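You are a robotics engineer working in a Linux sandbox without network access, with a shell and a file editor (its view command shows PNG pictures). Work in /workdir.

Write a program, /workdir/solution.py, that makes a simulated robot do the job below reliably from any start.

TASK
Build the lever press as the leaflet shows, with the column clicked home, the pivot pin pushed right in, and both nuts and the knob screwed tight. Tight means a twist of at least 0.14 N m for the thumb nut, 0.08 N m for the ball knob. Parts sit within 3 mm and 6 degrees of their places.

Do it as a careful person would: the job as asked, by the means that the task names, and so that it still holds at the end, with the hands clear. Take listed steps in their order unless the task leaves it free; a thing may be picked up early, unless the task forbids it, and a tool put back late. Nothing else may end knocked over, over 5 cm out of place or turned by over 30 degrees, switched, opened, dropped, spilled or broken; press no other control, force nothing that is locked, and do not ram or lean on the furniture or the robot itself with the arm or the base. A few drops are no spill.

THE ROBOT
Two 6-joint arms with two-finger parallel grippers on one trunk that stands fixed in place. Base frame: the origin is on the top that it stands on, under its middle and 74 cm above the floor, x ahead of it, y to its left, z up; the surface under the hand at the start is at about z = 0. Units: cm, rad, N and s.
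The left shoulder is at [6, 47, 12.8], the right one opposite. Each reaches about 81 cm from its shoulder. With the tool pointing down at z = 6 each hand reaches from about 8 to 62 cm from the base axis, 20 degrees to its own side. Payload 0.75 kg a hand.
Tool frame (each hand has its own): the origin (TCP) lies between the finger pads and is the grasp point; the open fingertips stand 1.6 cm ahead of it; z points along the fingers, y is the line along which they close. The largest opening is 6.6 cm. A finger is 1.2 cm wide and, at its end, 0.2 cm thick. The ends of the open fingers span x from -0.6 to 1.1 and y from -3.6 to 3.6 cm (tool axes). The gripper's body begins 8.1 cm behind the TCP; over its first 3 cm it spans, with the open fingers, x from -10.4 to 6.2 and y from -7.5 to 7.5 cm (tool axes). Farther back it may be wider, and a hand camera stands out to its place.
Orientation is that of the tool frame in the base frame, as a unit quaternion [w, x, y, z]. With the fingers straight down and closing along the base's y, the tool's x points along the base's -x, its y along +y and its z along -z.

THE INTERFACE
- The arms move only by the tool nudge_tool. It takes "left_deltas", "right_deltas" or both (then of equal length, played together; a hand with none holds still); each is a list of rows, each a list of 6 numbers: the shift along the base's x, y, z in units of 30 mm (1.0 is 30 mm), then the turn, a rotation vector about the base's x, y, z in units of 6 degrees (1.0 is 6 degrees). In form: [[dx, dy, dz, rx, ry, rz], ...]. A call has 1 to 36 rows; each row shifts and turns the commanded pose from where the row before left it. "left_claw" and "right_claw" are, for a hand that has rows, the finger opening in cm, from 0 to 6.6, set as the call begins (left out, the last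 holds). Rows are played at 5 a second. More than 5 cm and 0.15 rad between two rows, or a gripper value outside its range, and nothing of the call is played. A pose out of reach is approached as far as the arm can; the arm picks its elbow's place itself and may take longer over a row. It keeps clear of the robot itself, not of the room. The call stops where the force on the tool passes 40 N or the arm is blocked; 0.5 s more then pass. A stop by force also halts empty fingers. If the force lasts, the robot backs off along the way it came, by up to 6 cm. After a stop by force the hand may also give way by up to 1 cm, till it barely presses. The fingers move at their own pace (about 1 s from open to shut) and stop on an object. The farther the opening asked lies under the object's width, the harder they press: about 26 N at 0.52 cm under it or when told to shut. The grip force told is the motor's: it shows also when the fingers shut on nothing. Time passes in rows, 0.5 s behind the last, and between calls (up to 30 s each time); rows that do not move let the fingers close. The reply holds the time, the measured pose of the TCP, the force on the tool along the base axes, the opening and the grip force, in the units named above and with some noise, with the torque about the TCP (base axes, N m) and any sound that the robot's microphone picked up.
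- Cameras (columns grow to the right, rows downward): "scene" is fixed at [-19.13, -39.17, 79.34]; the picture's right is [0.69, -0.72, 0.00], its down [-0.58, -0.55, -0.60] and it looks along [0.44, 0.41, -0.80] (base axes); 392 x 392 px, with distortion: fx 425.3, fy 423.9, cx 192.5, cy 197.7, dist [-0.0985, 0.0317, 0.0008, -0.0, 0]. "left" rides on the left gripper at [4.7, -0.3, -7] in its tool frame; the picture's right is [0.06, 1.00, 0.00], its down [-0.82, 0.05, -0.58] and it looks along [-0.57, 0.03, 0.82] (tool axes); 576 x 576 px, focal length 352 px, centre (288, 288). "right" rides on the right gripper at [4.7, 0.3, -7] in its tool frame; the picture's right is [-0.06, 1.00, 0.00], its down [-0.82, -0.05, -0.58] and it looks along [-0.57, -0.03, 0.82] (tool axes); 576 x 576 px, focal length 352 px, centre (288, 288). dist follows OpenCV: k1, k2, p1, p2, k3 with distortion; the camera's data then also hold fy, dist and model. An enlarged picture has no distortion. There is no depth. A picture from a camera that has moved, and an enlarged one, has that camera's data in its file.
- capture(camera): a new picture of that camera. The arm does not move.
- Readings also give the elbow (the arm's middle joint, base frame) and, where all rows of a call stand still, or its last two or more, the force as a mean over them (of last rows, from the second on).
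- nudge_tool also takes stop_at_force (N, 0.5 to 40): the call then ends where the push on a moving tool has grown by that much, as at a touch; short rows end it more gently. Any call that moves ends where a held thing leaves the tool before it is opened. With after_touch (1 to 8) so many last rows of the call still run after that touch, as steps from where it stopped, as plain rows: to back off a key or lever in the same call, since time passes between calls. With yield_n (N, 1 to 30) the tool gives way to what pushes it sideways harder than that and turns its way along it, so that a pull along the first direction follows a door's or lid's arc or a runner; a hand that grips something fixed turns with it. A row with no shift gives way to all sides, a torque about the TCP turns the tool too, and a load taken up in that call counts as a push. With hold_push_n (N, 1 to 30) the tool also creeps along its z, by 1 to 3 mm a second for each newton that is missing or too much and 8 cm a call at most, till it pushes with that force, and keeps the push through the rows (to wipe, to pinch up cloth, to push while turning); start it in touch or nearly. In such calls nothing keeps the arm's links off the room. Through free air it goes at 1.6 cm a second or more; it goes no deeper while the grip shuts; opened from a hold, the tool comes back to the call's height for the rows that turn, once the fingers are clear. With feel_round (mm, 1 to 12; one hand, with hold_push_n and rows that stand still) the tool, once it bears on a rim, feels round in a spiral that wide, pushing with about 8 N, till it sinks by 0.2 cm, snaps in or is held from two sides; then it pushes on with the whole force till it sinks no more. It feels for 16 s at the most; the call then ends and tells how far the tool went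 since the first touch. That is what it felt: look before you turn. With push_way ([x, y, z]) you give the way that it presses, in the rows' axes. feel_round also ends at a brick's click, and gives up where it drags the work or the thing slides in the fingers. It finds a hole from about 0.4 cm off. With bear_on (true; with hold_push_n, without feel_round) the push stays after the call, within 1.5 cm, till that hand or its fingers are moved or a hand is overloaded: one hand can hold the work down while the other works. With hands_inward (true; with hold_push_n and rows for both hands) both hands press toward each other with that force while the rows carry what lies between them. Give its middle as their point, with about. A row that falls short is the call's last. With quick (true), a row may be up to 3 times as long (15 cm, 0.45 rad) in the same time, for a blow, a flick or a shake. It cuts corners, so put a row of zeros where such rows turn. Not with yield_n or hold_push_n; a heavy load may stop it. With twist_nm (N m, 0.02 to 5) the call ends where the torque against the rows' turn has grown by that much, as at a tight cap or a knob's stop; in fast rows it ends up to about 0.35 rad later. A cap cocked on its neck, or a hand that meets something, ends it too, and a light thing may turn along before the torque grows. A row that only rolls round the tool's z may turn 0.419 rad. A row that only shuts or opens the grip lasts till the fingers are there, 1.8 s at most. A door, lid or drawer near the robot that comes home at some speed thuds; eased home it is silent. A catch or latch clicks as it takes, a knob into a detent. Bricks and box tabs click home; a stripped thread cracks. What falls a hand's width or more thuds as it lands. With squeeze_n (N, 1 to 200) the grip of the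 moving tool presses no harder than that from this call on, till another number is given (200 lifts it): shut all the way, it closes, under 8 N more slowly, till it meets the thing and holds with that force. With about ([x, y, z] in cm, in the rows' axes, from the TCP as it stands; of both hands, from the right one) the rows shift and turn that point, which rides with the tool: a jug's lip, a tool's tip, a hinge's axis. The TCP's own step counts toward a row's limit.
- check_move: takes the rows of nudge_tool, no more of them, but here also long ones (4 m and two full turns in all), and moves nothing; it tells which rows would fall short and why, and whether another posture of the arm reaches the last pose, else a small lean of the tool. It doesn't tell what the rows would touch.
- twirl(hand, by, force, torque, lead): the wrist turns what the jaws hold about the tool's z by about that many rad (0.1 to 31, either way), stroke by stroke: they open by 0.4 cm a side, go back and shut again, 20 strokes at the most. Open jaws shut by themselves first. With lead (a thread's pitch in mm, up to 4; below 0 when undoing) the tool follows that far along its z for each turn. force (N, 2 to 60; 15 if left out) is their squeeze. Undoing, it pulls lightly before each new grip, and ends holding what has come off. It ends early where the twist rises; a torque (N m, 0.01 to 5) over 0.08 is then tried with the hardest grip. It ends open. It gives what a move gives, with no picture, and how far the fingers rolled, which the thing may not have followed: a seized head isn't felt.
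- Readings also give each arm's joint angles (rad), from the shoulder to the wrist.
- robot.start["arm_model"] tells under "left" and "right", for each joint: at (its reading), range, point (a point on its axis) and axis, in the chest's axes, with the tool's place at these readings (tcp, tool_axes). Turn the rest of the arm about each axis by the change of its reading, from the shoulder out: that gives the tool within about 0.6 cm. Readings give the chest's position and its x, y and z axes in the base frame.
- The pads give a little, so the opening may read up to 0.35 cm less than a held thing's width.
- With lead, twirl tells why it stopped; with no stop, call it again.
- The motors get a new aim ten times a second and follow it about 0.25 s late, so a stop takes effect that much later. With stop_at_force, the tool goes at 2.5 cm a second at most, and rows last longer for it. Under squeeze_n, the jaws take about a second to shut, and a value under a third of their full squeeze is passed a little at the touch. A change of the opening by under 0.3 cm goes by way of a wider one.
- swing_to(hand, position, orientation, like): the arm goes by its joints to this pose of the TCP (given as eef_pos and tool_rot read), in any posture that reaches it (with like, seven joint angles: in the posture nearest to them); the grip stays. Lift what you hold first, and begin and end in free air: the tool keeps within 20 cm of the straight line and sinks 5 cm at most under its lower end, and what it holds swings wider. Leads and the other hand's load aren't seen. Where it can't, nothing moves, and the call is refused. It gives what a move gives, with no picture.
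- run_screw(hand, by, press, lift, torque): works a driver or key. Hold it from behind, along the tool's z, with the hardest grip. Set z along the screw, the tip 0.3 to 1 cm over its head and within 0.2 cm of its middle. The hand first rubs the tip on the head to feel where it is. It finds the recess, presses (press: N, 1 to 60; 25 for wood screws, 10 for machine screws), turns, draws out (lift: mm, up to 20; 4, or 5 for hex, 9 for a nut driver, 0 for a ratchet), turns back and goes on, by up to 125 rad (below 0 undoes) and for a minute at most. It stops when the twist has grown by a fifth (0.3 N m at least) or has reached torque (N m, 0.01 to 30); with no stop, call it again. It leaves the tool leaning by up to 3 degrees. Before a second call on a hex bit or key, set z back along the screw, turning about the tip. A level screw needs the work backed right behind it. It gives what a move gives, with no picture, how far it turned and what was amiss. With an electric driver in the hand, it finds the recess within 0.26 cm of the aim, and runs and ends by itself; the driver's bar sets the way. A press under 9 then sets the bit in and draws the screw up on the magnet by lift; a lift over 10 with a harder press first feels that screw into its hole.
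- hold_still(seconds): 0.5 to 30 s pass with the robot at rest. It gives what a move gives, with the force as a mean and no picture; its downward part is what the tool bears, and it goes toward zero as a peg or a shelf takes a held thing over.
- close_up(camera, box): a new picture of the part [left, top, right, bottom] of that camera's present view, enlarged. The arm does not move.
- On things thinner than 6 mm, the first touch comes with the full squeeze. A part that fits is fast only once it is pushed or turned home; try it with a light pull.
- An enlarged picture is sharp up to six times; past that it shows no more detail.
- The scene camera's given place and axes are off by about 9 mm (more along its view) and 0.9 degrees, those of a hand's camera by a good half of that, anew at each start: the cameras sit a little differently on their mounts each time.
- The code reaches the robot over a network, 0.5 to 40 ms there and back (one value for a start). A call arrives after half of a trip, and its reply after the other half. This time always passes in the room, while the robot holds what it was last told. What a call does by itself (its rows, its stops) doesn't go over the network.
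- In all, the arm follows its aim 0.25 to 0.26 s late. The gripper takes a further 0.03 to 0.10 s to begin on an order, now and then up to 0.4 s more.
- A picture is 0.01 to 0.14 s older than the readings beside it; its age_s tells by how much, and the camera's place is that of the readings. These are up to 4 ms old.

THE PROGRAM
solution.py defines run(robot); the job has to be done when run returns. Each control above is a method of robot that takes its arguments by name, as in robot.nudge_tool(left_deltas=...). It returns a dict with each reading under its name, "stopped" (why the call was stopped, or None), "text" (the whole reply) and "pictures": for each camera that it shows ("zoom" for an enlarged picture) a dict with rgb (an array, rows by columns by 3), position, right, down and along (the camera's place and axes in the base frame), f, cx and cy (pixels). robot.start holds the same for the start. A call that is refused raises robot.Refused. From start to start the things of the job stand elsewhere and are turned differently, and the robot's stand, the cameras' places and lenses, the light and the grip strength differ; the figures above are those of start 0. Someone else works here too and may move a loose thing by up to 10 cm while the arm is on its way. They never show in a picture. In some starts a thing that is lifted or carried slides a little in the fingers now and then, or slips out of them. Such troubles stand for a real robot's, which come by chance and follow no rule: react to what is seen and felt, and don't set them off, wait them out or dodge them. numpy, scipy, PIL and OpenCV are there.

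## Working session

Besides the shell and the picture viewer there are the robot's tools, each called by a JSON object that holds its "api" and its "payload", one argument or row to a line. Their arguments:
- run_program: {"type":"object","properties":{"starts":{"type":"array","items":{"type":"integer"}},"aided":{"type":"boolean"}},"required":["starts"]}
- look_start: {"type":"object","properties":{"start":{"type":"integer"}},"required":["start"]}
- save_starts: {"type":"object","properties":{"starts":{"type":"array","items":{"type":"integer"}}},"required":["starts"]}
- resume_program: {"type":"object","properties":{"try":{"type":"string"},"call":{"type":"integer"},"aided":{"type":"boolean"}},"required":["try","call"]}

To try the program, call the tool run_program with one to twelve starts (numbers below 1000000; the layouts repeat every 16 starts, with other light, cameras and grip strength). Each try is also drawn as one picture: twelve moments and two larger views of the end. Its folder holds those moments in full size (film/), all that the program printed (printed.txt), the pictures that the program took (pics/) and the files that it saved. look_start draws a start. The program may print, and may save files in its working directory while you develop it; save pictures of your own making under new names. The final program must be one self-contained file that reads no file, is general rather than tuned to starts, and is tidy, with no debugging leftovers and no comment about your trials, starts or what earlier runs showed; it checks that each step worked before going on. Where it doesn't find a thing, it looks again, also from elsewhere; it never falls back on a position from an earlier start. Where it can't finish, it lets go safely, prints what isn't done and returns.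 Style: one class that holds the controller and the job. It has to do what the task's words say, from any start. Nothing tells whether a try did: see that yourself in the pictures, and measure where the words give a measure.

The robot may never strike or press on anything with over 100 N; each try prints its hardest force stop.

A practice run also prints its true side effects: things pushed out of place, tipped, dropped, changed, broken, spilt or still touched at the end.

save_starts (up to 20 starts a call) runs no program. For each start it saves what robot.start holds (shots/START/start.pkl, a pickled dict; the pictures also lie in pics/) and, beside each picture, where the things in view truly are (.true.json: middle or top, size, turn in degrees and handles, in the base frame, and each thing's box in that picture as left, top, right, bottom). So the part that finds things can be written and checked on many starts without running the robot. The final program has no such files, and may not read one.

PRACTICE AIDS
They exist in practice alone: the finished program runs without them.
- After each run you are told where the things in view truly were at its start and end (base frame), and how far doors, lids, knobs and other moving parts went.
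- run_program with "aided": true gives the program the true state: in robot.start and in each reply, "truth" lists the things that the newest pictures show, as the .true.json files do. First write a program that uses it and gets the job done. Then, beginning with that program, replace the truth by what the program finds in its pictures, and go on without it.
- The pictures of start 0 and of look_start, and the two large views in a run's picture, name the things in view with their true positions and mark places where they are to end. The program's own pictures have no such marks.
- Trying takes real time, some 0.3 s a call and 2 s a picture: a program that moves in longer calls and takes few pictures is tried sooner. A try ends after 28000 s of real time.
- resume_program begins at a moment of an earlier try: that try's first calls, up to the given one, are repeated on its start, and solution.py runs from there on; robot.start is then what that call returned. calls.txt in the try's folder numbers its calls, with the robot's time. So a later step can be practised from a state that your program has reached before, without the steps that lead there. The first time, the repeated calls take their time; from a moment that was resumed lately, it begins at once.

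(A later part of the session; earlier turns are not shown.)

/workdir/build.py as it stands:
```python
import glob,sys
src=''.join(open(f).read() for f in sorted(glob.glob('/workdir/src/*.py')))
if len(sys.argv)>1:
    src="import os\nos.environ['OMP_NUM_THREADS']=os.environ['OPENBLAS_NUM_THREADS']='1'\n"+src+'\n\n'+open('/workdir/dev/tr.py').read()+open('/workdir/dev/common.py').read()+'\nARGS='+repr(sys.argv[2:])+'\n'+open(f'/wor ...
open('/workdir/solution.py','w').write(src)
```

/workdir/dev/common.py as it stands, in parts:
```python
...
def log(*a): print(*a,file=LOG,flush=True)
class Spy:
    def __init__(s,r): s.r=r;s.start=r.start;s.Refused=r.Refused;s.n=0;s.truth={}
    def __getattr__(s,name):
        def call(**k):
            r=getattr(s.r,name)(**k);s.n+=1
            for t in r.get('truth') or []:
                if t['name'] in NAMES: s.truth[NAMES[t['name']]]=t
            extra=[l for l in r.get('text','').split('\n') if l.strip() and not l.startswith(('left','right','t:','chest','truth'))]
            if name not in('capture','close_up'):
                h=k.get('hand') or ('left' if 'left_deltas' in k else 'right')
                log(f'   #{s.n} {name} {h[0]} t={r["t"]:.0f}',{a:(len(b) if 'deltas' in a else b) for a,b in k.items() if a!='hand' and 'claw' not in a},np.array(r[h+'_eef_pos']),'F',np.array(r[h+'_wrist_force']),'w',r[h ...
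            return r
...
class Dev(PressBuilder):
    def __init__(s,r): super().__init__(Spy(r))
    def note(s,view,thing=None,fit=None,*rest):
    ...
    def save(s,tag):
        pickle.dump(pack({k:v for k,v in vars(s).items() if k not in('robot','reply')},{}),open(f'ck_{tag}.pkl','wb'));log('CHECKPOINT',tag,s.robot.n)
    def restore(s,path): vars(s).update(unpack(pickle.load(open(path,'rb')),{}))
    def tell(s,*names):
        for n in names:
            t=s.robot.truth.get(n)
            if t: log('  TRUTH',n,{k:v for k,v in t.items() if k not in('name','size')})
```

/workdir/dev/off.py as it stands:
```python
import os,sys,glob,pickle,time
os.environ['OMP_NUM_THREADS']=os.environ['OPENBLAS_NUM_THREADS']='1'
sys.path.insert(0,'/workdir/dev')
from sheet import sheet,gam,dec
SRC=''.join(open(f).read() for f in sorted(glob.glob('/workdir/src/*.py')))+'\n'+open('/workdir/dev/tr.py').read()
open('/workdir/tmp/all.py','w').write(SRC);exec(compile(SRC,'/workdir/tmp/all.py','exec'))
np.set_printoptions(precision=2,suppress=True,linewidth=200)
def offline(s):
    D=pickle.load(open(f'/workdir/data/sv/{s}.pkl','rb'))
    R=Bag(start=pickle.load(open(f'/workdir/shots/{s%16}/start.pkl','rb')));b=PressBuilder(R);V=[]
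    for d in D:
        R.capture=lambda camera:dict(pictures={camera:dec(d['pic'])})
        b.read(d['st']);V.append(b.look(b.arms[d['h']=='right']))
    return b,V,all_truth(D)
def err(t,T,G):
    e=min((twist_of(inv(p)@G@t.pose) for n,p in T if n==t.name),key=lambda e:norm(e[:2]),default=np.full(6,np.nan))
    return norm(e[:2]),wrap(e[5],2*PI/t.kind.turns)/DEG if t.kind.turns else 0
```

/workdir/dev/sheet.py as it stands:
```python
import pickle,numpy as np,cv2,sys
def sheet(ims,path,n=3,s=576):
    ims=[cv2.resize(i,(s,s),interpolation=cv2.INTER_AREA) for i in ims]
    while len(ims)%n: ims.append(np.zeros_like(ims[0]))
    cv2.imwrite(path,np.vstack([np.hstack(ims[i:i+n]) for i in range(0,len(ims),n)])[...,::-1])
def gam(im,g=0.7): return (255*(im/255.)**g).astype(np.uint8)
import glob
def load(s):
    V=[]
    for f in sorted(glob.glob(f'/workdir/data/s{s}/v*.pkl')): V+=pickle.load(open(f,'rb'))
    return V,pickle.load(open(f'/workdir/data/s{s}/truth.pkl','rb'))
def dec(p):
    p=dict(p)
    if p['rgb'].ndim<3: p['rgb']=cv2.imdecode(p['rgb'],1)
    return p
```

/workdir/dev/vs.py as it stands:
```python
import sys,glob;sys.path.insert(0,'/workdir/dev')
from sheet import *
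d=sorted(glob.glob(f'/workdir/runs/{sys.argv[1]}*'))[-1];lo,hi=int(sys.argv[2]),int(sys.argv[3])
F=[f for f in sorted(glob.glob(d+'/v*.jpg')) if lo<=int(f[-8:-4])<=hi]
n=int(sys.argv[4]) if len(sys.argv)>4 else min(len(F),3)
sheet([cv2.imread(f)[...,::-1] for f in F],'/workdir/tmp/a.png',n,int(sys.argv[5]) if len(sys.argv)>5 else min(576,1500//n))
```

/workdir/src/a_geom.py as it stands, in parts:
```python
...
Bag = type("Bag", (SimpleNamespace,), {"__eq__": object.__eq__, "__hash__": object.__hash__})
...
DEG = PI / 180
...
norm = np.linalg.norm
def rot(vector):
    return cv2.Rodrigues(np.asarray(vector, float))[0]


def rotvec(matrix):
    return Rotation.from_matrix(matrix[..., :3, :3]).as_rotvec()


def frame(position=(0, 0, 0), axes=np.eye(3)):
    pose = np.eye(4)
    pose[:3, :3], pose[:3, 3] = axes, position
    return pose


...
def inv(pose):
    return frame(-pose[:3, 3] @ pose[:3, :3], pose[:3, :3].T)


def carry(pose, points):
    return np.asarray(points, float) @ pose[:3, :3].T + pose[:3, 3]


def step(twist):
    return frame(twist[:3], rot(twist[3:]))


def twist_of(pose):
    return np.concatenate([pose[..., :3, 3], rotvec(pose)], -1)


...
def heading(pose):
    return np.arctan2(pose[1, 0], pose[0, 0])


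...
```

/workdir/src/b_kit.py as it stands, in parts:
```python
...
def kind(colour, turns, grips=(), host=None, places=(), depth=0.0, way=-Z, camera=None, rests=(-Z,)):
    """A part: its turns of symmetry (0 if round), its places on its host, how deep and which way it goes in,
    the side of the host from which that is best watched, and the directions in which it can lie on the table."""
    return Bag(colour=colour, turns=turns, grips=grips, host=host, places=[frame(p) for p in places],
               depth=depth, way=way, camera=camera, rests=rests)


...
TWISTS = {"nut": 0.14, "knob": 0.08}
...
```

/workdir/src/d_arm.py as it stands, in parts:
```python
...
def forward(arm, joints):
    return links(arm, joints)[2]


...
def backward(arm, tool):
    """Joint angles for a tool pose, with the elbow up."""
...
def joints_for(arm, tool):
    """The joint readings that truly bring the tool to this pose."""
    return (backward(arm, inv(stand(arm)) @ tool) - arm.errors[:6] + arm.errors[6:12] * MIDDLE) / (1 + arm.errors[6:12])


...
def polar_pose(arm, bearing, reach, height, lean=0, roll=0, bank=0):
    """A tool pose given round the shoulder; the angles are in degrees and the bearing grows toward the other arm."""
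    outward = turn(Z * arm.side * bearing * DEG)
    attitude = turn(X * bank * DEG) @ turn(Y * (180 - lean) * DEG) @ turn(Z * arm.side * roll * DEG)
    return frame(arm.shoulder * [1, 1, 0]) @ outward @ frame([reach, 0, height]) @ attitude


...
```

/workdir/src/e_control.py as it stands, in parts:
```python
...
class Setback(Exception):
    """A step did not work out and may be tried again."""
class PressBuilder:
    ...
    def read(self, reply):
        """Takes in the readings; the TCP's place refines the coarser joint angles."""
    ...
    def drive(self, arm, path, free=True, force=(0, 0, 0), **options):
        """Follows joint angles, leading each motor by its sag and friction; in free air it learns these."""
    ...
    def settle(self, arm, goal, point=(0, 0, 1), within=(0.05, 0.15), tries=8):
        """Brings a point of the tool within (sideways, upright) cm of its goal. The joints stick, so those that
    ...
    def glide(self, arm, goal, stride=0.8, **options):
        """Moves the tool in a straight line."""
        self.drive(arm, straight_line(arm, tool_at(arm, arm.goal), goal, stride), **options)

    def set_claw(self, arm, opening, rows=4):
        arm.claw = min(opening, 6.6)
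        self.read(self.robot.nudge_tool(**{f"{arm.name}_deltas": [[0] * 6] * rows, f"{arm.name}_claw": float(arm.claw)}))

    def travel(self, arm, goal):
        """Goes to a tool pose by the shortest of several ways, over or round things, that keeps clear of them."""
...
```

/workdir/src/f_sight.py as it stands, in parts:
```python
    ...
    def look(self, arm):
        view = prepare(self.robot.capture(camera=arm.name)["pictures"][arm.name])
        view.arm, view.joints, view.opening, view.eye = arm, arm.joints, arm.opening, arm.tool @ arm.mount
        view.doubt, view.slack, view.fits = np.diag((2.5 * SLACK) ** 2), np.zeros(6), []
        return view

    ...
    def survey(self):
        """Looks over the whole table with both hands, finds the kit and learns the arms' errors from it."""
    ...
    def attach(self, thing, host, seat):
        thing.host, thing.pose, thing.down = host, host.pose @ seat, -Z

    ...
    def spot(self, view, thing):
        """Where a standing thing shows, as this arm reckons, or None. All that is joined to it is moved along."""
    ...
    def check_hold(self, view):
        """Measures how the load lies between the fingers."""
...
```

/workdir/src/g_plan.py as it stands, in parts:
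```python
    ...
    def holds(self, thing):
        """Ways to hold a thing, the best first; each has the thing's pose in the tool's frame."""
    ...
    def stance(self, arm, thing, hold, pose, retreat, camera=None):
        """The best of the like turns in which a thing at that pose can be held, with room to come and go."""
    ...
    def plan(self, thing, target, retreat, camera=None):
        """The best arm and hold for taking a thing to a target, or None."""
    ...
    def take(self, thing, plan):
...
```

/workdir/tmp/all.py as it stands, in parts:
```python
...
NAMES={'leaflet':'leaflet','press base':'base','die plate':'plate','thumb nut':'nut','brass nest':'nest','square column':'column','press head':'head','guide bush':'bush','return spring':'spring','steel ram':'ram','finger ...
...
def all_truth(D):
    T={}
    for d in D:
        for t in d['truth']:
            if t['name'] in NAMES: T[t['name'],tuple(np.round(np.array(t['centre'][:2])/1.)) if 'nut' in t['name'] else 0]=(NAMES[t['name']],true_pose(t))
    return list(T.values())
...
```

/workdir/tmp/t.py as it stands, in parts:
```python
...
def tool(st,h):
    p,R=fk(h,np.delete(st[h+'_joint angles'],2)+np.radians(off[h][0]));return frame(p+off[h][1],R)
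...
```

View /workdir/tmp/a.png

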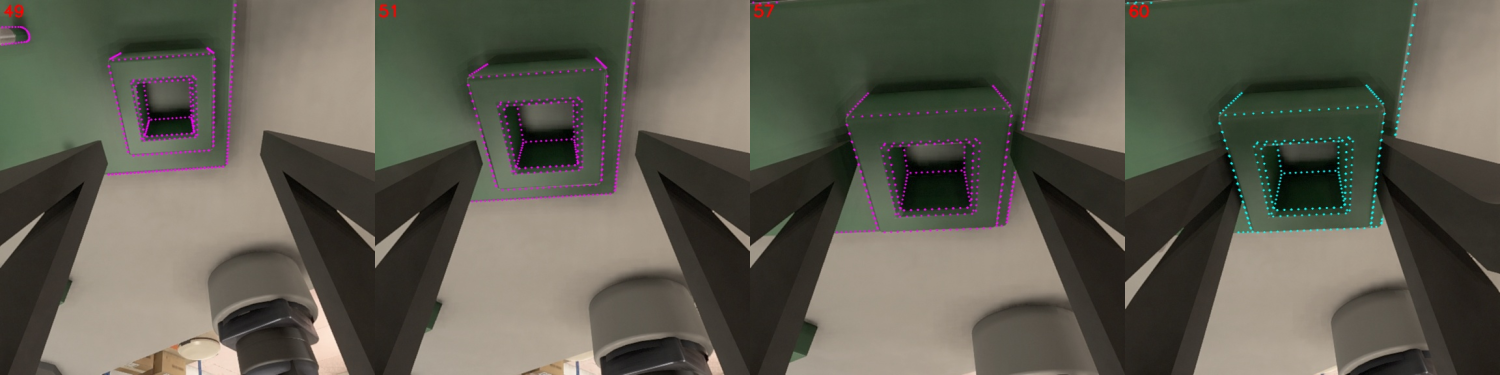

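```bash
cd /workdir && cat dev/layouts.py | head -20; ls shots/0 shots/0/pics; cat > dev/lay.py <<'E'
exec(open('/workdir/dev/off.py').read())
import json
def layout(s):
    R=Bag(start=pickle.load(open(f'/workdir/shots/{s%16}/start.pkl','rb')));b=PressBuilder(R)
    T=all_truth([dict(truth=(lambda j:j if isinstance(j,list) else j['things'])(json.load(open(f)))) for f in glob.glob(f'/workdir/shots/{s}/pics/*.true.json')])
    for t in b.things:
        for k,(n,p) in enumerate(T):
            if n==t.name: t.pose=p;T.pop(k);break
    return b
E
cat > /tmp/t2.py <<'E'
exec(open('/workdir/dev/lay.py').read())
for s in range(16):
    b=layout(s);base=b.named['base'];P={t:t.pose for t in b.things};out=[]
    for t in b.things:
        if t.seat is None: continue
        host=b.named[t.kind.host];tg=host.pose@t.seat;re=-tg[:3,:3]@t.kind.way*(t.kind.depth+.3);w=''
        for a in b.arms:
            c=min(h.cost+b.stance(a,t,h,tg,re).cost for h in b.holds(t))
            near=P[t] is not None and norm((P[t][:3,3]-a.shoulder)[:2])<57
            w+=(a.name[0].upper() if near else a.name[0])+('%d'%min(c,9) if c<99 else '-')
        out.append(t.name[:3]+':'+w);b.attach(t,host,t.seat)
    print(s,base.pose[:2,3].round(),round(heading(base.pose)/DEG),[round(norm((base.pose[:3,3]-a.shoulder)[:2])) for a in b.arms],*out)
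E
python3 /tmp/t2.py
```

```text
import json,numpy as np,cv2
ims=[]
for s in range(16):
    T={}
    for c in ['scene','left','right']:
        for t in json.load(open(f'shots/{s}/pics/000_{c}.true.json'))['things']:
            T[(t['name'],tuple(t['centre']))]=t
    print('==',s,len(T), ' | '.join(f"{t['name'].split()[-1][:4]} {t['centre'][0]:.0f},{t['centre'][1]:.0f}@{t['yaw']:.0f}" for k,t in sorted(T.items())))
    ims.append(cv2.imread(f'shots/{s}/pics/000_scene.png'))
cv2.imwrite('tmp/all.png',np.vstack([np.hstack([cv2.resize(i,(392,392)) for i in ims[r*4:r*4+4]]) for r in range(4)]))
S={}
for s in range(16):
    for t in json.load(open(f'shots/{s}/pics/000_scene.true.json'))['things']:
        S.setdefault(t['name'],set()).add((tuple(t['size']),t['tilt'],tuple(t['foot_top_z'])))
for k,v in S.items(): print(k,v)
shots/0:
pics
start.pkl

shots/0/pics:
000_left.json
000_left.png
000_left.true.json
000_right.json
000_right.png
000_right.true.json
000_scene.json
000_scene.png
000_scene.true.json
0 [25.  3.] 65 [48, 53] pla:L2r2 nut:L1r1 nut:L1r1 nes:L1r1 gua:l0R- col:L0r0 hea:L0r0 bus:l5R- spr:l2R- ram:l2R5 lev:l1R3 pin:l1R1 kno:l0R-
1 [34. -7.] 176 [61, 49] pla:L-r2 nut:L-r1 nut:L-r1 nes:L4r1 gua:l1R0 col:L-r0 hea:L-r0 bus:l6R5 spr:L4R2 ram:l-R2 lev:l-R1 pin:l3R2 kno:l-R0
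2 [ 39. -14.] 178 [70, 46] pla:l-R2 nut:L-r1 nut:L-r1 nes:L-R1 gua:l4R0 col:L-r0 hea:L-r0 bus:l-R5 spr:l-r2 ram:l-R1 lev:l-R1 pin:l-R1 kno:l-R0
3 [27.  3.] 35 [49, 54] pla:L2r2 nut:L1r1 nut:l1r2 nes:L1r1 gua:l0R3 col:L0r0 hea:L0r1 bus:l5R- spr:l2R- ram:l2R5 lev:l1R3 pin:l2R1 kno:l0R-
4 [20.  4.] 36 [45, 53] pla:L2r2 nut:L1r1 nut:l1r1 nes:L1r1 gua:l0R2 col:L0r0 hea:L0r1 bus:L5R- spr:l2R3 ram:l1R5 lev:l1R3 pin:l1R1 kno:l0R-
5 [30.  0.] 142 [53, 53] pla:L2r2 nut:L1r2 nut:L1r1 nes:L1r1 gua:l0R0 col:L2r0 hea:L2r4 bus:l5R6 spr:l2R2 ram:l3R4 lev:l3R6 pin:l2R7 kno:l0R-
6 [20. -0.] -158 [50, 49] pla:L2r2 nut:L1r1 nut:L1r1 nes:L1r1 gua:l0R0 col:L0r0 hea:L0r1 bus:L5r5 spr:l2R2 ram:l3R2 lev:l1R1 pin:l2R2 kno:l-R0
7 [24. -2.] 52 [52, 49] pla:L2r2 nut:L1r1 nut:L1r1 nes:L1r1 gua:l0R0 col:L1r0 hea:L2r0 bus:l5R- spr:l2R2 ram:l3R3 lev:l3R1 pin:l7R1 kno:l0R-
8 [25. -4.] -140 [54, 47] pla:L2R2 nut:L1r1 nut:L2r1 nes:L1r1 gua:l1R0 col:L0r0 hea:L3r1 bus:l-R5 spr:l4R2 ram:l5R1 lev:l5R1 pin:l1R1 kno:l-R0
9 [20. -6.] 30 [55, 44] pla:L2r2 nut:L-r1 nut:L1r1 nes:L1r1 gua:l0R0 col:L1r0 hea:L-r0 bus:l5R5 spr:l3R2 ram:l4R1 lev:l-R1 pin:l7R1 kno:l-R0
10 [16. 10.] -112 [38, 58] pla:L2r- nut:L1r- nut:L1r2 nes:L1r4 gua:l0R0 col:L0r3 hea:L0r3 bus:L5R5 spr:l2R3 ram:l1R4 lev:l1R4 pin:l1R- kno:l0R-
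11 [ 23. -14.] 76 [63, 37] pla:L-r2 nut:L-r1 nut:L-r1 nes:L6r1 gua:l1R0 col:L-r0 hea:L-r0 bus:L6R5 spr:l4R2 ram:l-R0 lev:l-R1 pin:l-R1 kno:l-R0
12 [31.  1.] -57 [52, 54] pla:L2r2 nut:L1r1 nut:L1r2 nes:L1r1 gua:l-R0 col:L0r1 hea:L0r3 bus:L-R5 spr:l2R3 ram:l4R4 lev:l3R4 pin:l1R1 kno:l-R-
13 [25.  3.] 92 [48, 54] pla:L2r2 nut:L1r1 nut:L1r1 nes:L1r1 gua:l0R4 col:L0r0 hea:L1r1 bus:l5R- spr:l2R- ram:l2R5 lev:l1R3 pin:l1R1 kno:l0r-
14 [16. -1.] -110 [49, 47] pla:L2r2 nut:L3r3 nut:L1r1 nes:L1r1 gua:l0R0 col:L0r0 hea:L0r1 bus:l6R5 spr:l2R2 ram:l3R1 lev:l1R1 pin:l1R1 kno:l-R0
15 [37. -3.] -96 [59, 54] pla:L-r2 nut:L-r1 nut:L-r1 nes:L4R1 gua:l-R0 col:L1r2 hea:L3r3 bus:L-r5 spr:l-R3 ram:l-R4 lev:l5R3 pin:l1R2 kno:l-R0
```

```bash
cd /workdir && cat > dev/t1.py <<'E'
def run(robot):
    b=Dev(robot);b.restore('/workdir/runs/014_start7/ck_survey.pkl')
    base=b.named['base'];target=frame((21,-3,0),rot(Z*-71*DEG))
    p=b.plan(base,target,2*Z);a=p.arm;g=base.pose@inv(p.hold.pose)
    b.travel(a,frame(5*Z)@g);b.glide(a,g);b.set_claw(a,0);P=base.pose
    for mv in [(0,0,-30),(0,0,-30),(0,-4,0),(0,-4,0),(4,0,0),(4,0,0),(0,4,-20)]:
        Q=frame(P[:3,3]+[mv[0],mv[1],0],rot(Z*mv[2]*DEG)@P[:3,:3])
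        path=[joints_for(a,P@step(twist_of(inv(P)@Q)*k/12)@inv(p.hold.pose)) for k in range(1,13)];P=Q
        try: b.drive(a,path,free=False)
        except Setback as e: print(e);break
        v=b.look(a);b.tell('base');log('want',(Q[:3,3]),heading(Q)/DEG,'lag',(a.goal-a.joints)*1000)
    b.set_claw(a,6.6);b.glide(a,frame(8*Z)@a.tool);b.look(a);b.tell('base')
E
python3 build.py t1
```

```text
(no output)
```

{"api": "resume_program", "payload": {
  "try": "014_start7",
  "call": 46,
  "aided": true
}}

```text
start 7: the program crashed; ended at 82 s after 0 calls; force stops 0; side effects: none; picture: runs/015_start7/film.png
truly, at the start (base frame, cm): press base middle [24.2, -1.9, 1.9], turned 52.0 degrees; die plate middle [39.5, 14.0, 0.5], turned -87.0 degrees; brass nest middle [40.4, 41.8, 1.2], turned 10.0 degrees; press head middle [15.2, 19.1, 4.4], turned -93.0 degrees; guide bush middle [51.7, -27.4, 1.9], turned 160.0 degrees; return spring middle [37.4, -4.2, 1.1], turned 124.0 degrees; steel ram middle [42.6, -15.5, 5.2], turned -74.0 degrees; finger guard middle [44.1, -20.5, 3.4], turned -74.0 degrees; red lever middle [31.9, -22.7, 1.6], turned -88.0 degrees; pivot pin middle [21.4, -28.6, 0.9], turned -114.0 degrees; thumb nut middle [24.5, 26.5, 0.7], turned 48.0 degrees; thumb nut middle [13.2, 31.8, 0.7], turned -160.0 degrees; square column middle [43.3, 27.5, 5.6], turned -95.0 degrees; ball knob middle [41.7, -44.3, 1.4], turned 52.0 degrees; wooden holder middle [43.3, -18.0, 1.5], turned -74.0 degrees; leaflet middle [60.2, 1.5, 13.3], turned -88.0 degrees
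truly, at the end (base frame, cm): press base middle [24.2, -1.9, 1.9], turned 52.0 degrees; die plate middle [39.5, 14.0, 0.5], turned -87.0 degrees; brass nest middle [40.4, 41.8, 1.2], turned 10.0 degrees; press head middle [15.2, 19.1, 4.4], turned -93.0 degrees; guide bush middle [51.7, -27.4, 1.9], turned 160.0 degrees; return spring middle [37.4, -4.2, 1.1], turned 124.0 degrees; steel ram middle [42.6, -15.5, 5.2], turned -74.0 degrees; finger guard middle [44.1, -20.5, 3.4], turned -74.0 degrees; red lever middle [31.9, -22.7, 1.6], turned -88.0 degrees; pivot pin middle [21.4, -28.6, 0.9], turned -114.0 degrees; thumb nut middle [24.5, 26.5, 0.7], turned 48.0 degrees; thumb nut middle [13.2, 31.8, 0.7], turned -160.0 degrees; square column middle [43.3, 27.5, 5.6], turned -95.0 degrees; ball knob middle [41.7, -44.3, 1.4], turned 52.0 degrees; wooden holder middle [43.3, -18.0, 1.5], turned -74.0 degrees
Traceback (most recent call last):
  File "solution.py", line 1208, in run
    b=Dev(robot);b.restore('/workdir/runs/014_start7/ck_survey.pkl')
  File "solution.py", line 1188, in __init__
    def __init__(s,r): super().__init__(Spy(r))
                       ~~~~~~~~~~~~~~~~^^^^^^^^
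  File "solution.py", line 690, in __init__
    picture = start["pictures"][arm.name]
              ~~~~~~~~~~~~~~~~~^^^^^^^^^^
KeyError: 'left'
```

```bash
cd /workdir && cat runs/015*/log.txt | cut -c1-250; sed -n 44,48p runs/014_start7/calls.txt
```

```text
44 79.8 s capture
45 82.3 s nudge_tool
46 82.4 s capture
47 105.8 s nudge_tool
48 106.9 s nudge_tool
```

```bash
cd /workdir && python3 - <<'E'
s=open('dev/common.py').read()
s=s.replace("    def __init__(s,r): super().__init__(Spy(r))","""    def __init__(s,r,run=None,tag=None):
        import glob
        if run is None: super().__init__(Spy(r))
        else:
            s.robot=Spy(r);d=glob.glob(f'/workdir/runs/{run}*')[0];s.restore(f'{d}/ck_{tag}.pkl')
            s.robot.n=int([l for l in open(d+'/log.txt') if l.startswith(f'CHECKPOINT {tag} ')][-1].split()[-1])""")
open('dev/common.py','w').write(s)
E
sed -i "s#b=Dev(robot);b.restore.*#b=Dev(robot,'014','survey')#" dev/t1.py; python3 build.py t1
```

```text
(no output)
```

{"api": "resume_program", "payload": {
  "try": "014_start7",
  "call": 46,
  "aided": true
}}

```text
start 7: the program ran to its end; ended at 121 s after 20 calls; force stops 0; side effects: none; picture: runs/016_start7/film.png
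truly, at the start (base frame, cm): press base middle [24.2, -1.9, 1.9], turned 52.0 degrees; die plate middle [39.5, 14.0, 0.5], turned -87.0 degrees; brass nest middle [40.4, 41.8, 1.2], turned 10.0 degrees; press head middle [15.2, 19.1, 4.4], turned -93.0 degrees; guide bush middle [51.7, -27.4, 1.9], turned 160.0 degrees; return spring middle [37.4, -4.2, 1.1], turned 124.0 degrees; steel ram middle [42.6, -15.5, 5.2], turned -74.0 degrees; finger guard middle [44.1, -20.5, 3.4], turned -74.0 degrees; red lever middle [31.9, -22.7, 1.6], turned -88.0 degrees; pivot pin middle [21.4, -28.6, 0.9], turned -114.0 degrees; thumb nut middle [24.5, 26.5, 0.7], turned 48.0 degrees; thumb nut middle [13.2, 31.8, 0.7], turned -160.0 degrees; square column middle [43.3, 27.5, 5.6], turned -95.0 degrees; ball knob middle [41.7, -44.3, 1.4], turned 52.0 degrees; wooden holder middle [43.3, -18.0, 1.5], turned -74.0 degrees; leaflet middle [60.2, 1.5, 13.3], turned -88.0 degrees
truly, at the end (base frame, cm): press base middle [31.2, -6.5, 1.9], turned -24.0 degrees; die plate middle [39.5, 14.0, 0.5], turned -87.0 degrees; brass nest middle [40.4, 41.8, 1.2], turned 10.0 degrees; press head middle [15.2, 19.1, 4.4], turned -93.0 degrees; guide bush middle [51.7, -27.4, 1.9], turned 160.0 degrees; return spring middle [38.0, -3.3, 1.1], turned 133.0 degrees; steel ram middle [43.1, -15.6, 5.2], turned -76.0 degrees; finger guard middle [44.4, -20.7, 3.4], turned -76.0 degrees; red lever middle [31.9, -22.7, 1.6], turned -88.0 degrees; pivot pin middle [21.4, -28.6, 0.9], turned -114.0 degrees; thumb nut middle [24.5, 26.5, 0.7], turned 48.0 degrees; thumb nut middle [13.2, 31.8, 0.7], turned -160.0 degrees; square column middle [43.3, 27.5, 5.6], turned -95.0 degrees; wooden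 holder middle [43.8, -18.2, 1.5], turned -76.0 degrees; leaflet middle [60.2, 1.5, 13.3], turned -88.0 degrees
```

```bash
cd /workdir && cat runs/016*/log.txt | cut -c1-250
```

```text
   #47 nudge_tool r t=90 {'right_deltas': 33} [19.72 -7.28  8.28] F [2.4 1.9 7. ] w 6.58 0.2 
   #48 nudge_tool r t=92 {'right_deltas': 8} [19.87 -7.05  3.21] F [-0.4  2.9  7.3] w 6.58 0.0 
   #49 nudge_tool r t=94 {'right_deltas': 4} [20.04 -6.91  3.14] F [-1.6 -3.   3.7] w 4.36 33.5 
   #50 nudge_tool r t=97 {'right_deltas': 13} [18.07 -4.66  3.11] F [ -2.1 -12.5   4.4] w 4.46 33.3 
  TRUTH base {'centre': [23.3, -1.6, 1.9], 'yaw': 32.0, 'tilt': 0, 'foot_top_z': [0.0, 3.8]}
want [24.49 -1.93 -0.  ] 22.509456287630123 lag [-12.5    8.39 -15.31 -14.9    7.55  99.24]
   #52 nudge_tool r t=100 {'right_deltas': 13} [17.79 -1.66  3.07] F [ -3.1 -19.6   1. ] w 4.5 32.8 
  TRUTH base {'centre': [23.4, -1.5, 1.9], 'yaw': 4.0, 'tilt': 0, 'foot_top_z': [0.0, 3.8]}
want [24.49 -1.93 -0.  ] -7.490543712369875 lag [-14.04  18.52 -34.89 -11.27  29.24  86.3 ]
   #54 nudge_tool r t=103 {'right_deltas': 13} [17.64 -4.78  3.07] F [ 4.1 28.6 -6.6] w 4.54 33.4 
  TRUTH base {'centre': [23.3, -4.8, 1.9], 'yaw': 2.0, 'tilt': 0, 'foot_top_z': [0.0, 3.8]}
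want [24.49 -5.93 -0.  ] -7.490543712369875 lag [-19.54   7.61 -15.08 -20.64  42.87  51.89]
   #56 nudge_tool r t=106 {'right_deltas': 13} [17.68 -8.89  3.09] F [ 3.6 27.3 -7. ] w 4.54 33.3 
  TRUTH base {'centre': [23.3, -8.9, 1.9], 'yaw': 2.0, 'tilt': 0, 'foot_top_z': [0.0, 3.8]}
want [24.49 -9.93 -0.  ] -7.490543712369875 lag [-18.51   9.5  -16.91 -22.14  40.22  44.76]
   #58 nudge_tool r t=109 {'right_deltas': 13} [20.28 -9.02  3.12] F [-19.7 -12.6   0.3] w 4.5 33.0 
  TRUTH base {'centre': [25.9, -9.5, 1.9], 'yaw': -2.0, 'tilt': 0, 'foot_top_z': [0.0, 3.8]}
want [28.49 -9.93 -0.  ] -7.490543712369875 lag [-39.24  11.76 -21.71 -38.68   9.61   4.11]
   #60 nudge_tool r t=112 {'right_deltas': 13} [24.11 -8.81  3.13] F [-24.1 -15.    1.5] w 4.46 32.8 
  TRUTH base {'centre': [29.7, -9.7, 1.9], 'yaw': -4.0, 'tilt': 0, 'foot_top_z': [0.0, 3.8]}
want [32.49 -9.93 -0.  ] -7.490543712369875 lag [-37.74  10.32 -21.1  -45.04   3.42  -8.85]
   #62 nudge_tool r t=116 {'right_deltas': 13} [26.53 -3.83  3.09] F [-11.8 -28.6   3.5] w 4.42 33.1 
  TRUTH base {'centre': [31.2, -6.5, 1.9], 'yaw': -24.0, 'tilt': 0, 'foot_top_z': [0.0, 3.8]}
want [32.49 -5.93 -0.  ] -27.490543712369874 lag [ -7.88  16.7  -33.95  -9.49  14.46  24.49]
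   #64 nudge_tool r t=118 {'right_deltas': 4} [26.53 -3.47  3.21] F [ -5.9 -13.8   1.9] w 6.61 0.1 
   #65 nudge_tool r t=120 {'right_deltas': 12} [25.83 -3.21 11.03] F [ 3.4  5.  -6.5] w 6.61 0.0 
  TRUTH base {'centre': [31.2, -6.5, 1.9], 'yaw': -24.0, 'tilt': 0, 'foot_top_z': [0.0, 3.8]}
```

```bash
cd /workdir
cat >> src/g_plan.py <<'E'

    def sight(self, thing, plan):
        """Looks at the load and at its host; gives the tool's pose with the load seated."""
        arm, host = plan.arm, self.named[thing.kind.host]
        view = self.look(arm)
        self.check_hold(view)
        seen = self.spot(view, host)
        if seen is None:
            raise Setback(f"the {host.name} is not where it was")
        return seen @ thing.seat @ plan.give @ inv(arm.hold)

    def enter(self, thing, plan):
        """Lines the load up with its place and starts it in."""
        arm, host, depth = plan.arm, self.named[thing.kind.host], thing.kind.depth
        out = -host.pose[:3, :3] @ thing.kind.way
        self.travel(arm, frame(out * (depth + 2)) @ host.pose @ thing.seat @ plan.give @ inv(arm.hold))
        self.glide(arm, frame(out * (depth + 0.6)) @ self.sight(thing, plan), 0.5)
        for _ in range(5):
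            home = self.sight(thing, plan)
            tip = carry(arm.hold, np.maximum(thing.kind.way, 0) * depth)
            self.settle(arm, frame(out * (depth + 0.35)) @ home, tip, (0.06, 0.17))
            self.note("settled", carry(arm.tool, tip) - carry(home, tip))
            arm.goal = arm.joints
            self.glide(arm, frame(out * (depth - 0.7)) @ home, 0.25, free=False)
            left = (carry(arm.tool, tip) - carry(home, tip)) @ out
            self.note("entered", carry(arm.tool, tip) - carry(home, tip))
            if left < depth - 0.3 or thing.name in TWISTS:
                return home
            arm.goal = arm.joints
            self.glide(arm, frame(out * (depth + 0.8)) @ home, 0.4, free=False)
        raise Setback(f"the {thing.name} would not go in")

    def let_go(self, arm, host=None):
        thing = arm.load
        arm.load = None
        self.attach(thing, host, thing.seat)
        arm.goal, arm.sense = arm.joints, np.zeros(6)
        self.drive(arm, [arm.joints], free=False)
        self.set_claw(arm, arm.opening + 1.4)
        self.glide(arm, frame(4.5 * Z) @ arm.tool, 0.6)
E
cat > dev/t1.py <<'E'
def run(robot):
    b=Dev(robot);b.survey();b.save('survey')
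    for t in b.things[1:3]:
        host=b.named[t.kind.host];R=host.pose[:3,:3];log('=====',t.name)
        p=b.plan(t,host.pose@t.seat,-R@t.kind.way*(t.kind.depth+.3),None if t.kind.camera is None else R@t.kind.camera);a=p.arm
        b.take(t,p);home=b.enter(t,p);b.look(a);b.tell(t.name,'base')
        if t.name=='nut':
            b.home=home;b.save('nut');log(b.robot.twirl(hand=a.name,by=6.3,force=15,torque=.2,lead=1.0)['text']);b.look(a);b.tell('nut');break
        b.glide(a,frame(-.4*Z)@home,.4,free=False);log('left',a.tool[:3,3]-home[:3,3]);b.let_go(a,host);b.spot(b.look(a),t);b.tell(t.name,'base')
E
python3 - <<'E'
s=open('/workdir/dev/common.py').read()
s=s.replace("if t['name'] in NAMES: s.truth[NAMES[t['name']]]=t","if t['name'] in NAMES: s.truth[NAMES[t['name']]]=[u for u in r['truth'] if u['name']==t['name']]")
s=s.replace("""            t=s.robot.truth.get(n)
            if t: log""","""            for t in s.robot.truth.get(n,[]): log""")
open('/workdir/dev/common.py','w').write(s)
E
python3 build.py t1
```

```text
(no output)
```

{"api": "run_program", "payload": {
  "starts": [6],
  "aided": true
}}

```text
start 6: the program crashed; ended at 115 s after 60 calls; force stops 0; side effects: none; picture: runs/017_start6/film.png
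truly, at the start (base frame, cm): press base middle [20.5, -0.4, 1.9], turned -158.0 degrees; die plate middle [-10.9, 36.6, 0.5], turned -156.0 degrees; brass nest middle [2.9, 28.4, 1.2], turned 47.0 degrees; press head middle [20.1, 24.3, 4.4], turned -96.0 degrees; guide bush middle [16.6, 11.7, 1.9], turned 119.0 degrees; return spring middle [40.9, -31.6, 1.1], turned 106.0 degrees; steel ram middle [30.5, -14.8, 5.2], turned -104.0 degrees; finger guard middle [29.3, -19.9, 3.4], turned -104.0 degrees; red lever middle [8.3, -17.8, 1.6], turned 180.0 degrees; pivot pin middle [11.6, -26.8, 0.9], turned -89.0 degrees; thumb nut middle [11.2, 21.1, 0.7], turned -106.0 degrees; thumb nut middle [25.0, 37.3, 0.7], turned 78.0 degrees; square column middle [26.6, 30.1, 5.6], turned -61.0 degrees; ball knob middle [-0.1, -30.7, 1.4], turned -52.0 degrees; wooden holder middle [29.9, -17.4, 1.5], turned -104.0 degrees; leaflet middle [46.4, 4.8, 13.3], turned -89.0 degrees
truly, at the end (base frame, cm): press base middle [20.5, -0.4, 1.9], turned -158.0 degrees; die plate middle [-10.9, 36.6, 0.5], turned -156.0 degrees; brass nest middle [2.9, 28.4, 1.2], turned 47.0 degrees; press head middle [20.1, 24.3, 4.4], turned -96.0 degrees; guide bush middle [16.6, 11.7, 1.9], turned 119.0 degrees; return spring middle [40.9, -31.6, 1.1], turned 106.0 degrees; steel ram middle [30.5, -14.8, 5.2], turned -104.0 degrees; finger guard middle [29.3, -19.9, 3.4], turned -104.0 degrees; red lever middle [8.3, -17.8, 1.6], turned 180.0 degrees; pivot pin middle [11.6, -26.8, 0.9], turned -89.0 degrees; thumb nut middle [11.2, 21.1, 0.7], turned -106.0 degrees; thumb nut middle [25.0, 37.3, 0.7], turned 78.0 degrees; square column middle [26.6, 30.1, 5.6], turned -61.0 degrees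; ball knob middle [-0.1, -30.7, 1.4], turned -52.0 degrees; wooden holder middle [29.9, -17.4, 1.5], turned -104.0 degrees
Traceback (most recent call last):
  File "solution.py", line 1256, in run
    b.take(t,p);home=b.enter(t,p);b.look(a);b.tell(t.name,'base')
    ~~~~~~^^^^^
  File "solution.py", line 1124, in take
    raise Setback(f"the fingers missed the {thing.name}")
<run_path>.Setback: the fingers missed the plate
```

```bash
cd /workdir && sed -n '/CHECKPOINT survey/,$p' runs/017*/log.txt | sed 's/nudge_tool //; s/_deltas//' | cut -c1-400; python3 dev/vs.py 017 0 999 5
```

```text
CHECKPOINT survey 46
===== plate
   #47 l t=104 {'left': 36} [-12.11  34.97   7.48] F [ 0.1 -1.   7.3] w 6.6 0.0 
   #48 l t=105 {'left': 4} [-12.75  36.18   6.91] F [-0.8 -1.1  7.9] w 6.6 0.1 
   #49 l t=106 {'left': 2} [-12.74  36.18   6.89] F [-0.2 -0.5  7.3] w 5.6 0.1 
  fit#50 plate  0.74 len 88 [0.13 0.02 0.1 ] [-0.04  0.2   0.13]
   #51 l t=107 {'left': 5} [-13.02  35.85   5.94] F [-1.8  0.4  8.5] w 5.6 0.0 
  fit#52 plate  0.75 len 87 [-0.03  0.04  0.12] [0.06 0.33 0.08]
   #53 l t=108 {'left': 4} [-12.98  35.81   5.9 ] F [-2.3  1.   6.6] w 5.6 0.1 
   #54 l t=109 {'left': 4} [-12.9   35.81   5.86] F [-1.   1.7  6.9] w 5.6 0.1 
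   #55 l t=110 {'left': 4} [-12.79  35.7    5.73] F [-2.3  0.7  7.7] w 5.6 0.1 
   #56 l t=111 {'left': 4} [-12.6   35.58   5.56] F [-0.7  1.6  5.4] w 5.6 0.0 
   #57 l t=112 {'left': 4} [-12.57  35.59   5.54] F [0.3 0.8 5.7] w 5.6 0.1 
   #58 l t=114 {'left': 4} [-12.53  35.58   5.51] F [-3.3  0.7  6.3] w 5.6 0.0 
  fit#59 plate  0.75 len 88 [ 0.01 -0.    0.14] [ 0.12  0.29 -0.08]
   #60 l t=116 {'left': 4} [-12.49  35.6    5.48] F [-0.4  0.7  4.1] w 0.01 23.3 
```

View /workdir/tmp/a.png

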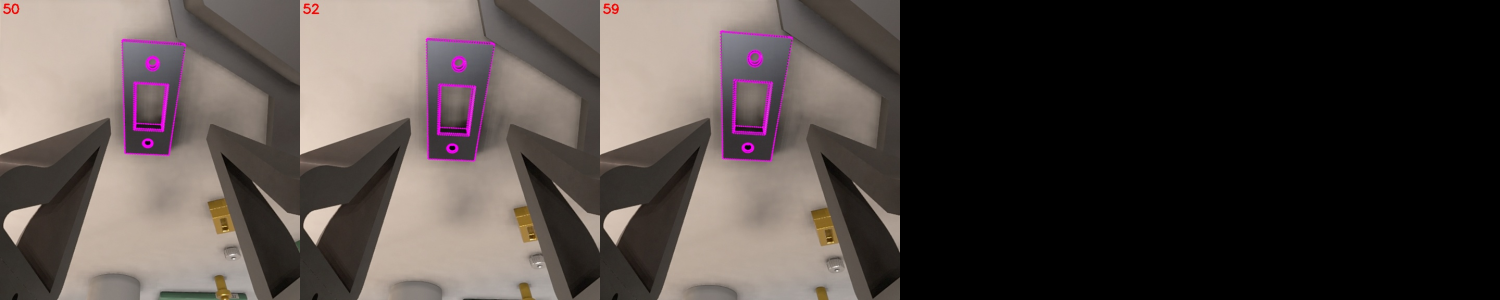

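```bash
cd /workdir && cat > dev/t2.py <<'E'
def run(robot):
    b=Dev(robot,'017','survey');a=b.arms[0]
    def chk(g):
        rows=[];p=a.aim
        for q in np.linspace(a.joints,backward(a,frame(Z*(26-g[2,3]))@g),5)[1:].tolist()+[backward(a,frame(Z*8)@g),backward(a,g)]:
            n=forward(a,q);rows.append([*(n[:3,3]-p[:3,3])/3,*rotvec(n[:3,:3]@p[:3,:3].T)/6/DEG]);p=n
        return robot.check_move(left_deltas=rows)
    g=polar_pose(a,148,19.8,1.8,0,-35);r=chk(g);print(backward(a,g),r.keys(),r['text'][:600])
    g=polar_pose(a,100,30,1.8,0,-35);r=chk(g);print(r['text'][:300]);good=r['text']
    for bear in(150,90,0):
      for roll in(0,90,165):
        print(bear,roll,[(rr,int(chk(polar_pose(a,bear,rr,1.8,0,roll))['text']==good)) for rr in(13,15,17,19,21,23,25)])
    t=time.time();chk(g);print(time.time()-t)
E
python3 build.py t2; python3 -c "
import pickle;print(pickle.load(open('/workdir/shots/6/start.pkl','rb'))['arm_model']['left']['range'])"
```

```text
[[-3.05433, 3.05433], [-1.81514, 1.22173], [0.0, 0.0], [0.03491, 3.10669], [-3.05433, 3.05433], [-1.8326, 2.19911], [-3.05433, 3.05433]]
```

{"api": "resume_program", "payload": {
  "try": "017_start6",
  "call": 46
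}}

```text
start 6: the program ran to its end; ended at 80 s after 66 calls; force stops 0; side effects: none; picture: runs/018_start6/film.png
truly, at the start (base frame, cm): press base middle [20.5, -0.4, 1.9], turned -158.0 degrees; die plate middle [-10.9, 36.6, 0.5], turned -156.0 degrees; brass nest middle [2.9, 28.4, 1.2], turned 47.0 degrees; press head middle [20.1, 24.3, 4.4], turned -96.0 degrees; guide bush middle [16.6, 11.7, 1.9], turned 119.0 degrees; return spring middle [40.9, -31.6, 1.1], turned 106.0 degrees; steel ram middle [30.5, -14.8, 5.2], turned -104.0 degrees; finger guard middle [29.3, -19.9, 3.4], turned -104.0 degrees; red lever middle [8.3, -17.8, 1.6], turned 180.0 degrees; pivot pin middle [11.6, -26.8, 0.9], turned -89.0 degrees; thumb nut middle [11.2, 21.1, 0.7], turned -106.0 degrees; thumb nut middle [25.0, 37.3, 0.7], turned 78.0 degrees; square column middle [26.6, 30.1, 5.6], turned -61.0 degrees; ball knob middle [-0.1, -30.7, 1.4], turned -52.0 degrees; wooden holder middle [29.9, -17.4, 1.5], turned -104.0 degrees; leaflet middle [46.4, 4.8, 13.3], turned -89.0 degrees
truly, at the end (base frame, cm): press base middle [20.5, -0.4, 1.9], turned -158.0 degrees; die plate middle [-10.9, 36.6, 0.5], turned -156.0 degrees; brass nest middle [2.9, 28.4, 1.2], turned 47.0 degrees; press head middle [20.1, 24.3, 4.4], turned -96.0 degrees; guide bush middle [16.6, 11.7, 1.9], turned 119.0 degrees; return spring middle [40.9, -31.6, 1.1], turned 106.0 degrees; steel ram middle [30.5, -14.8, 5.2], turned -104.0 degrees; finger guard middle [29.3, -19.9, 3.4], turned -104.0 degrees; red lever middle [8.3, -17.8, 1.6], turned 180.0 degrees; pivot pin middle [11.6, -26.8, 0.9], turned -89.0 degrees; thumb nut middle [11.2, 21.1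, 0.7], turned -106.0 degrees; thumb nut middle [25.0, 37.3, 0.7], turned 78.0 degrees; square column middle [26.6, 30.1, 5.6], turned -61.0 degrees; ball knob middle [-0.1, -30.7, 1.4], turned -52.0 degrees; wooden holder middle [29.9, -17.4, 1.5], turned -104.0 degrees; leaflet middle [46.4, 4.8, 13.3], turned -89.0 degrees
[ 2.58 -0.23  2.6  -0.    0.77 -0.61] dict_keys(['stopped', 'text', 'left hand would fall short', 'pictures']) left hand would fall short: row 6 (row 6: the arm would meet the robot's body; short by 7.8 cm and 0.0 rad; no clear posture reaches the last pose from here)
every row is in reach
150 0 [(13, 0), (15, 0), (17, 0), (19, 0), (21, 0), (23, 1), (25, 1)]
150 90 [(13, 0), (15, 0), (17, 0), (19, 0), (21, 0), (23, 0), (25, 1)]
150 165 [(13, 0), (15, 0), (17, 0), (19, 0), (21, 0), (23, 0), (25, 1)]
90 0 [(13, 0), (15, 1), (17, 1), (19, 1), (21, 1), (23, 1), (25, 1)]
90 90 [(13, 0), (15, 0), (17, 0), (19, 1), (21, 1), (23, 1), (25, 1)]
90 165 [(13, 0), (15, 1), (17, 1), (19, 1), (21, 1), (23, 1), (25, 1)]
0 0 [(13, 0), (15, 1), (17, 1), (19, 1), (21, 1), (23, 1), (25, 1)]
0 90 [(13, 0), (15, 0), (17, 0), (19, 1), (21, 1), (23, 1), (25, 1)]
0 165 [(13, 0), (15, 1), (17, 1), (19, 1), (21, 1), (23, 1), (25, 1)]
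0.055731773376464844
```

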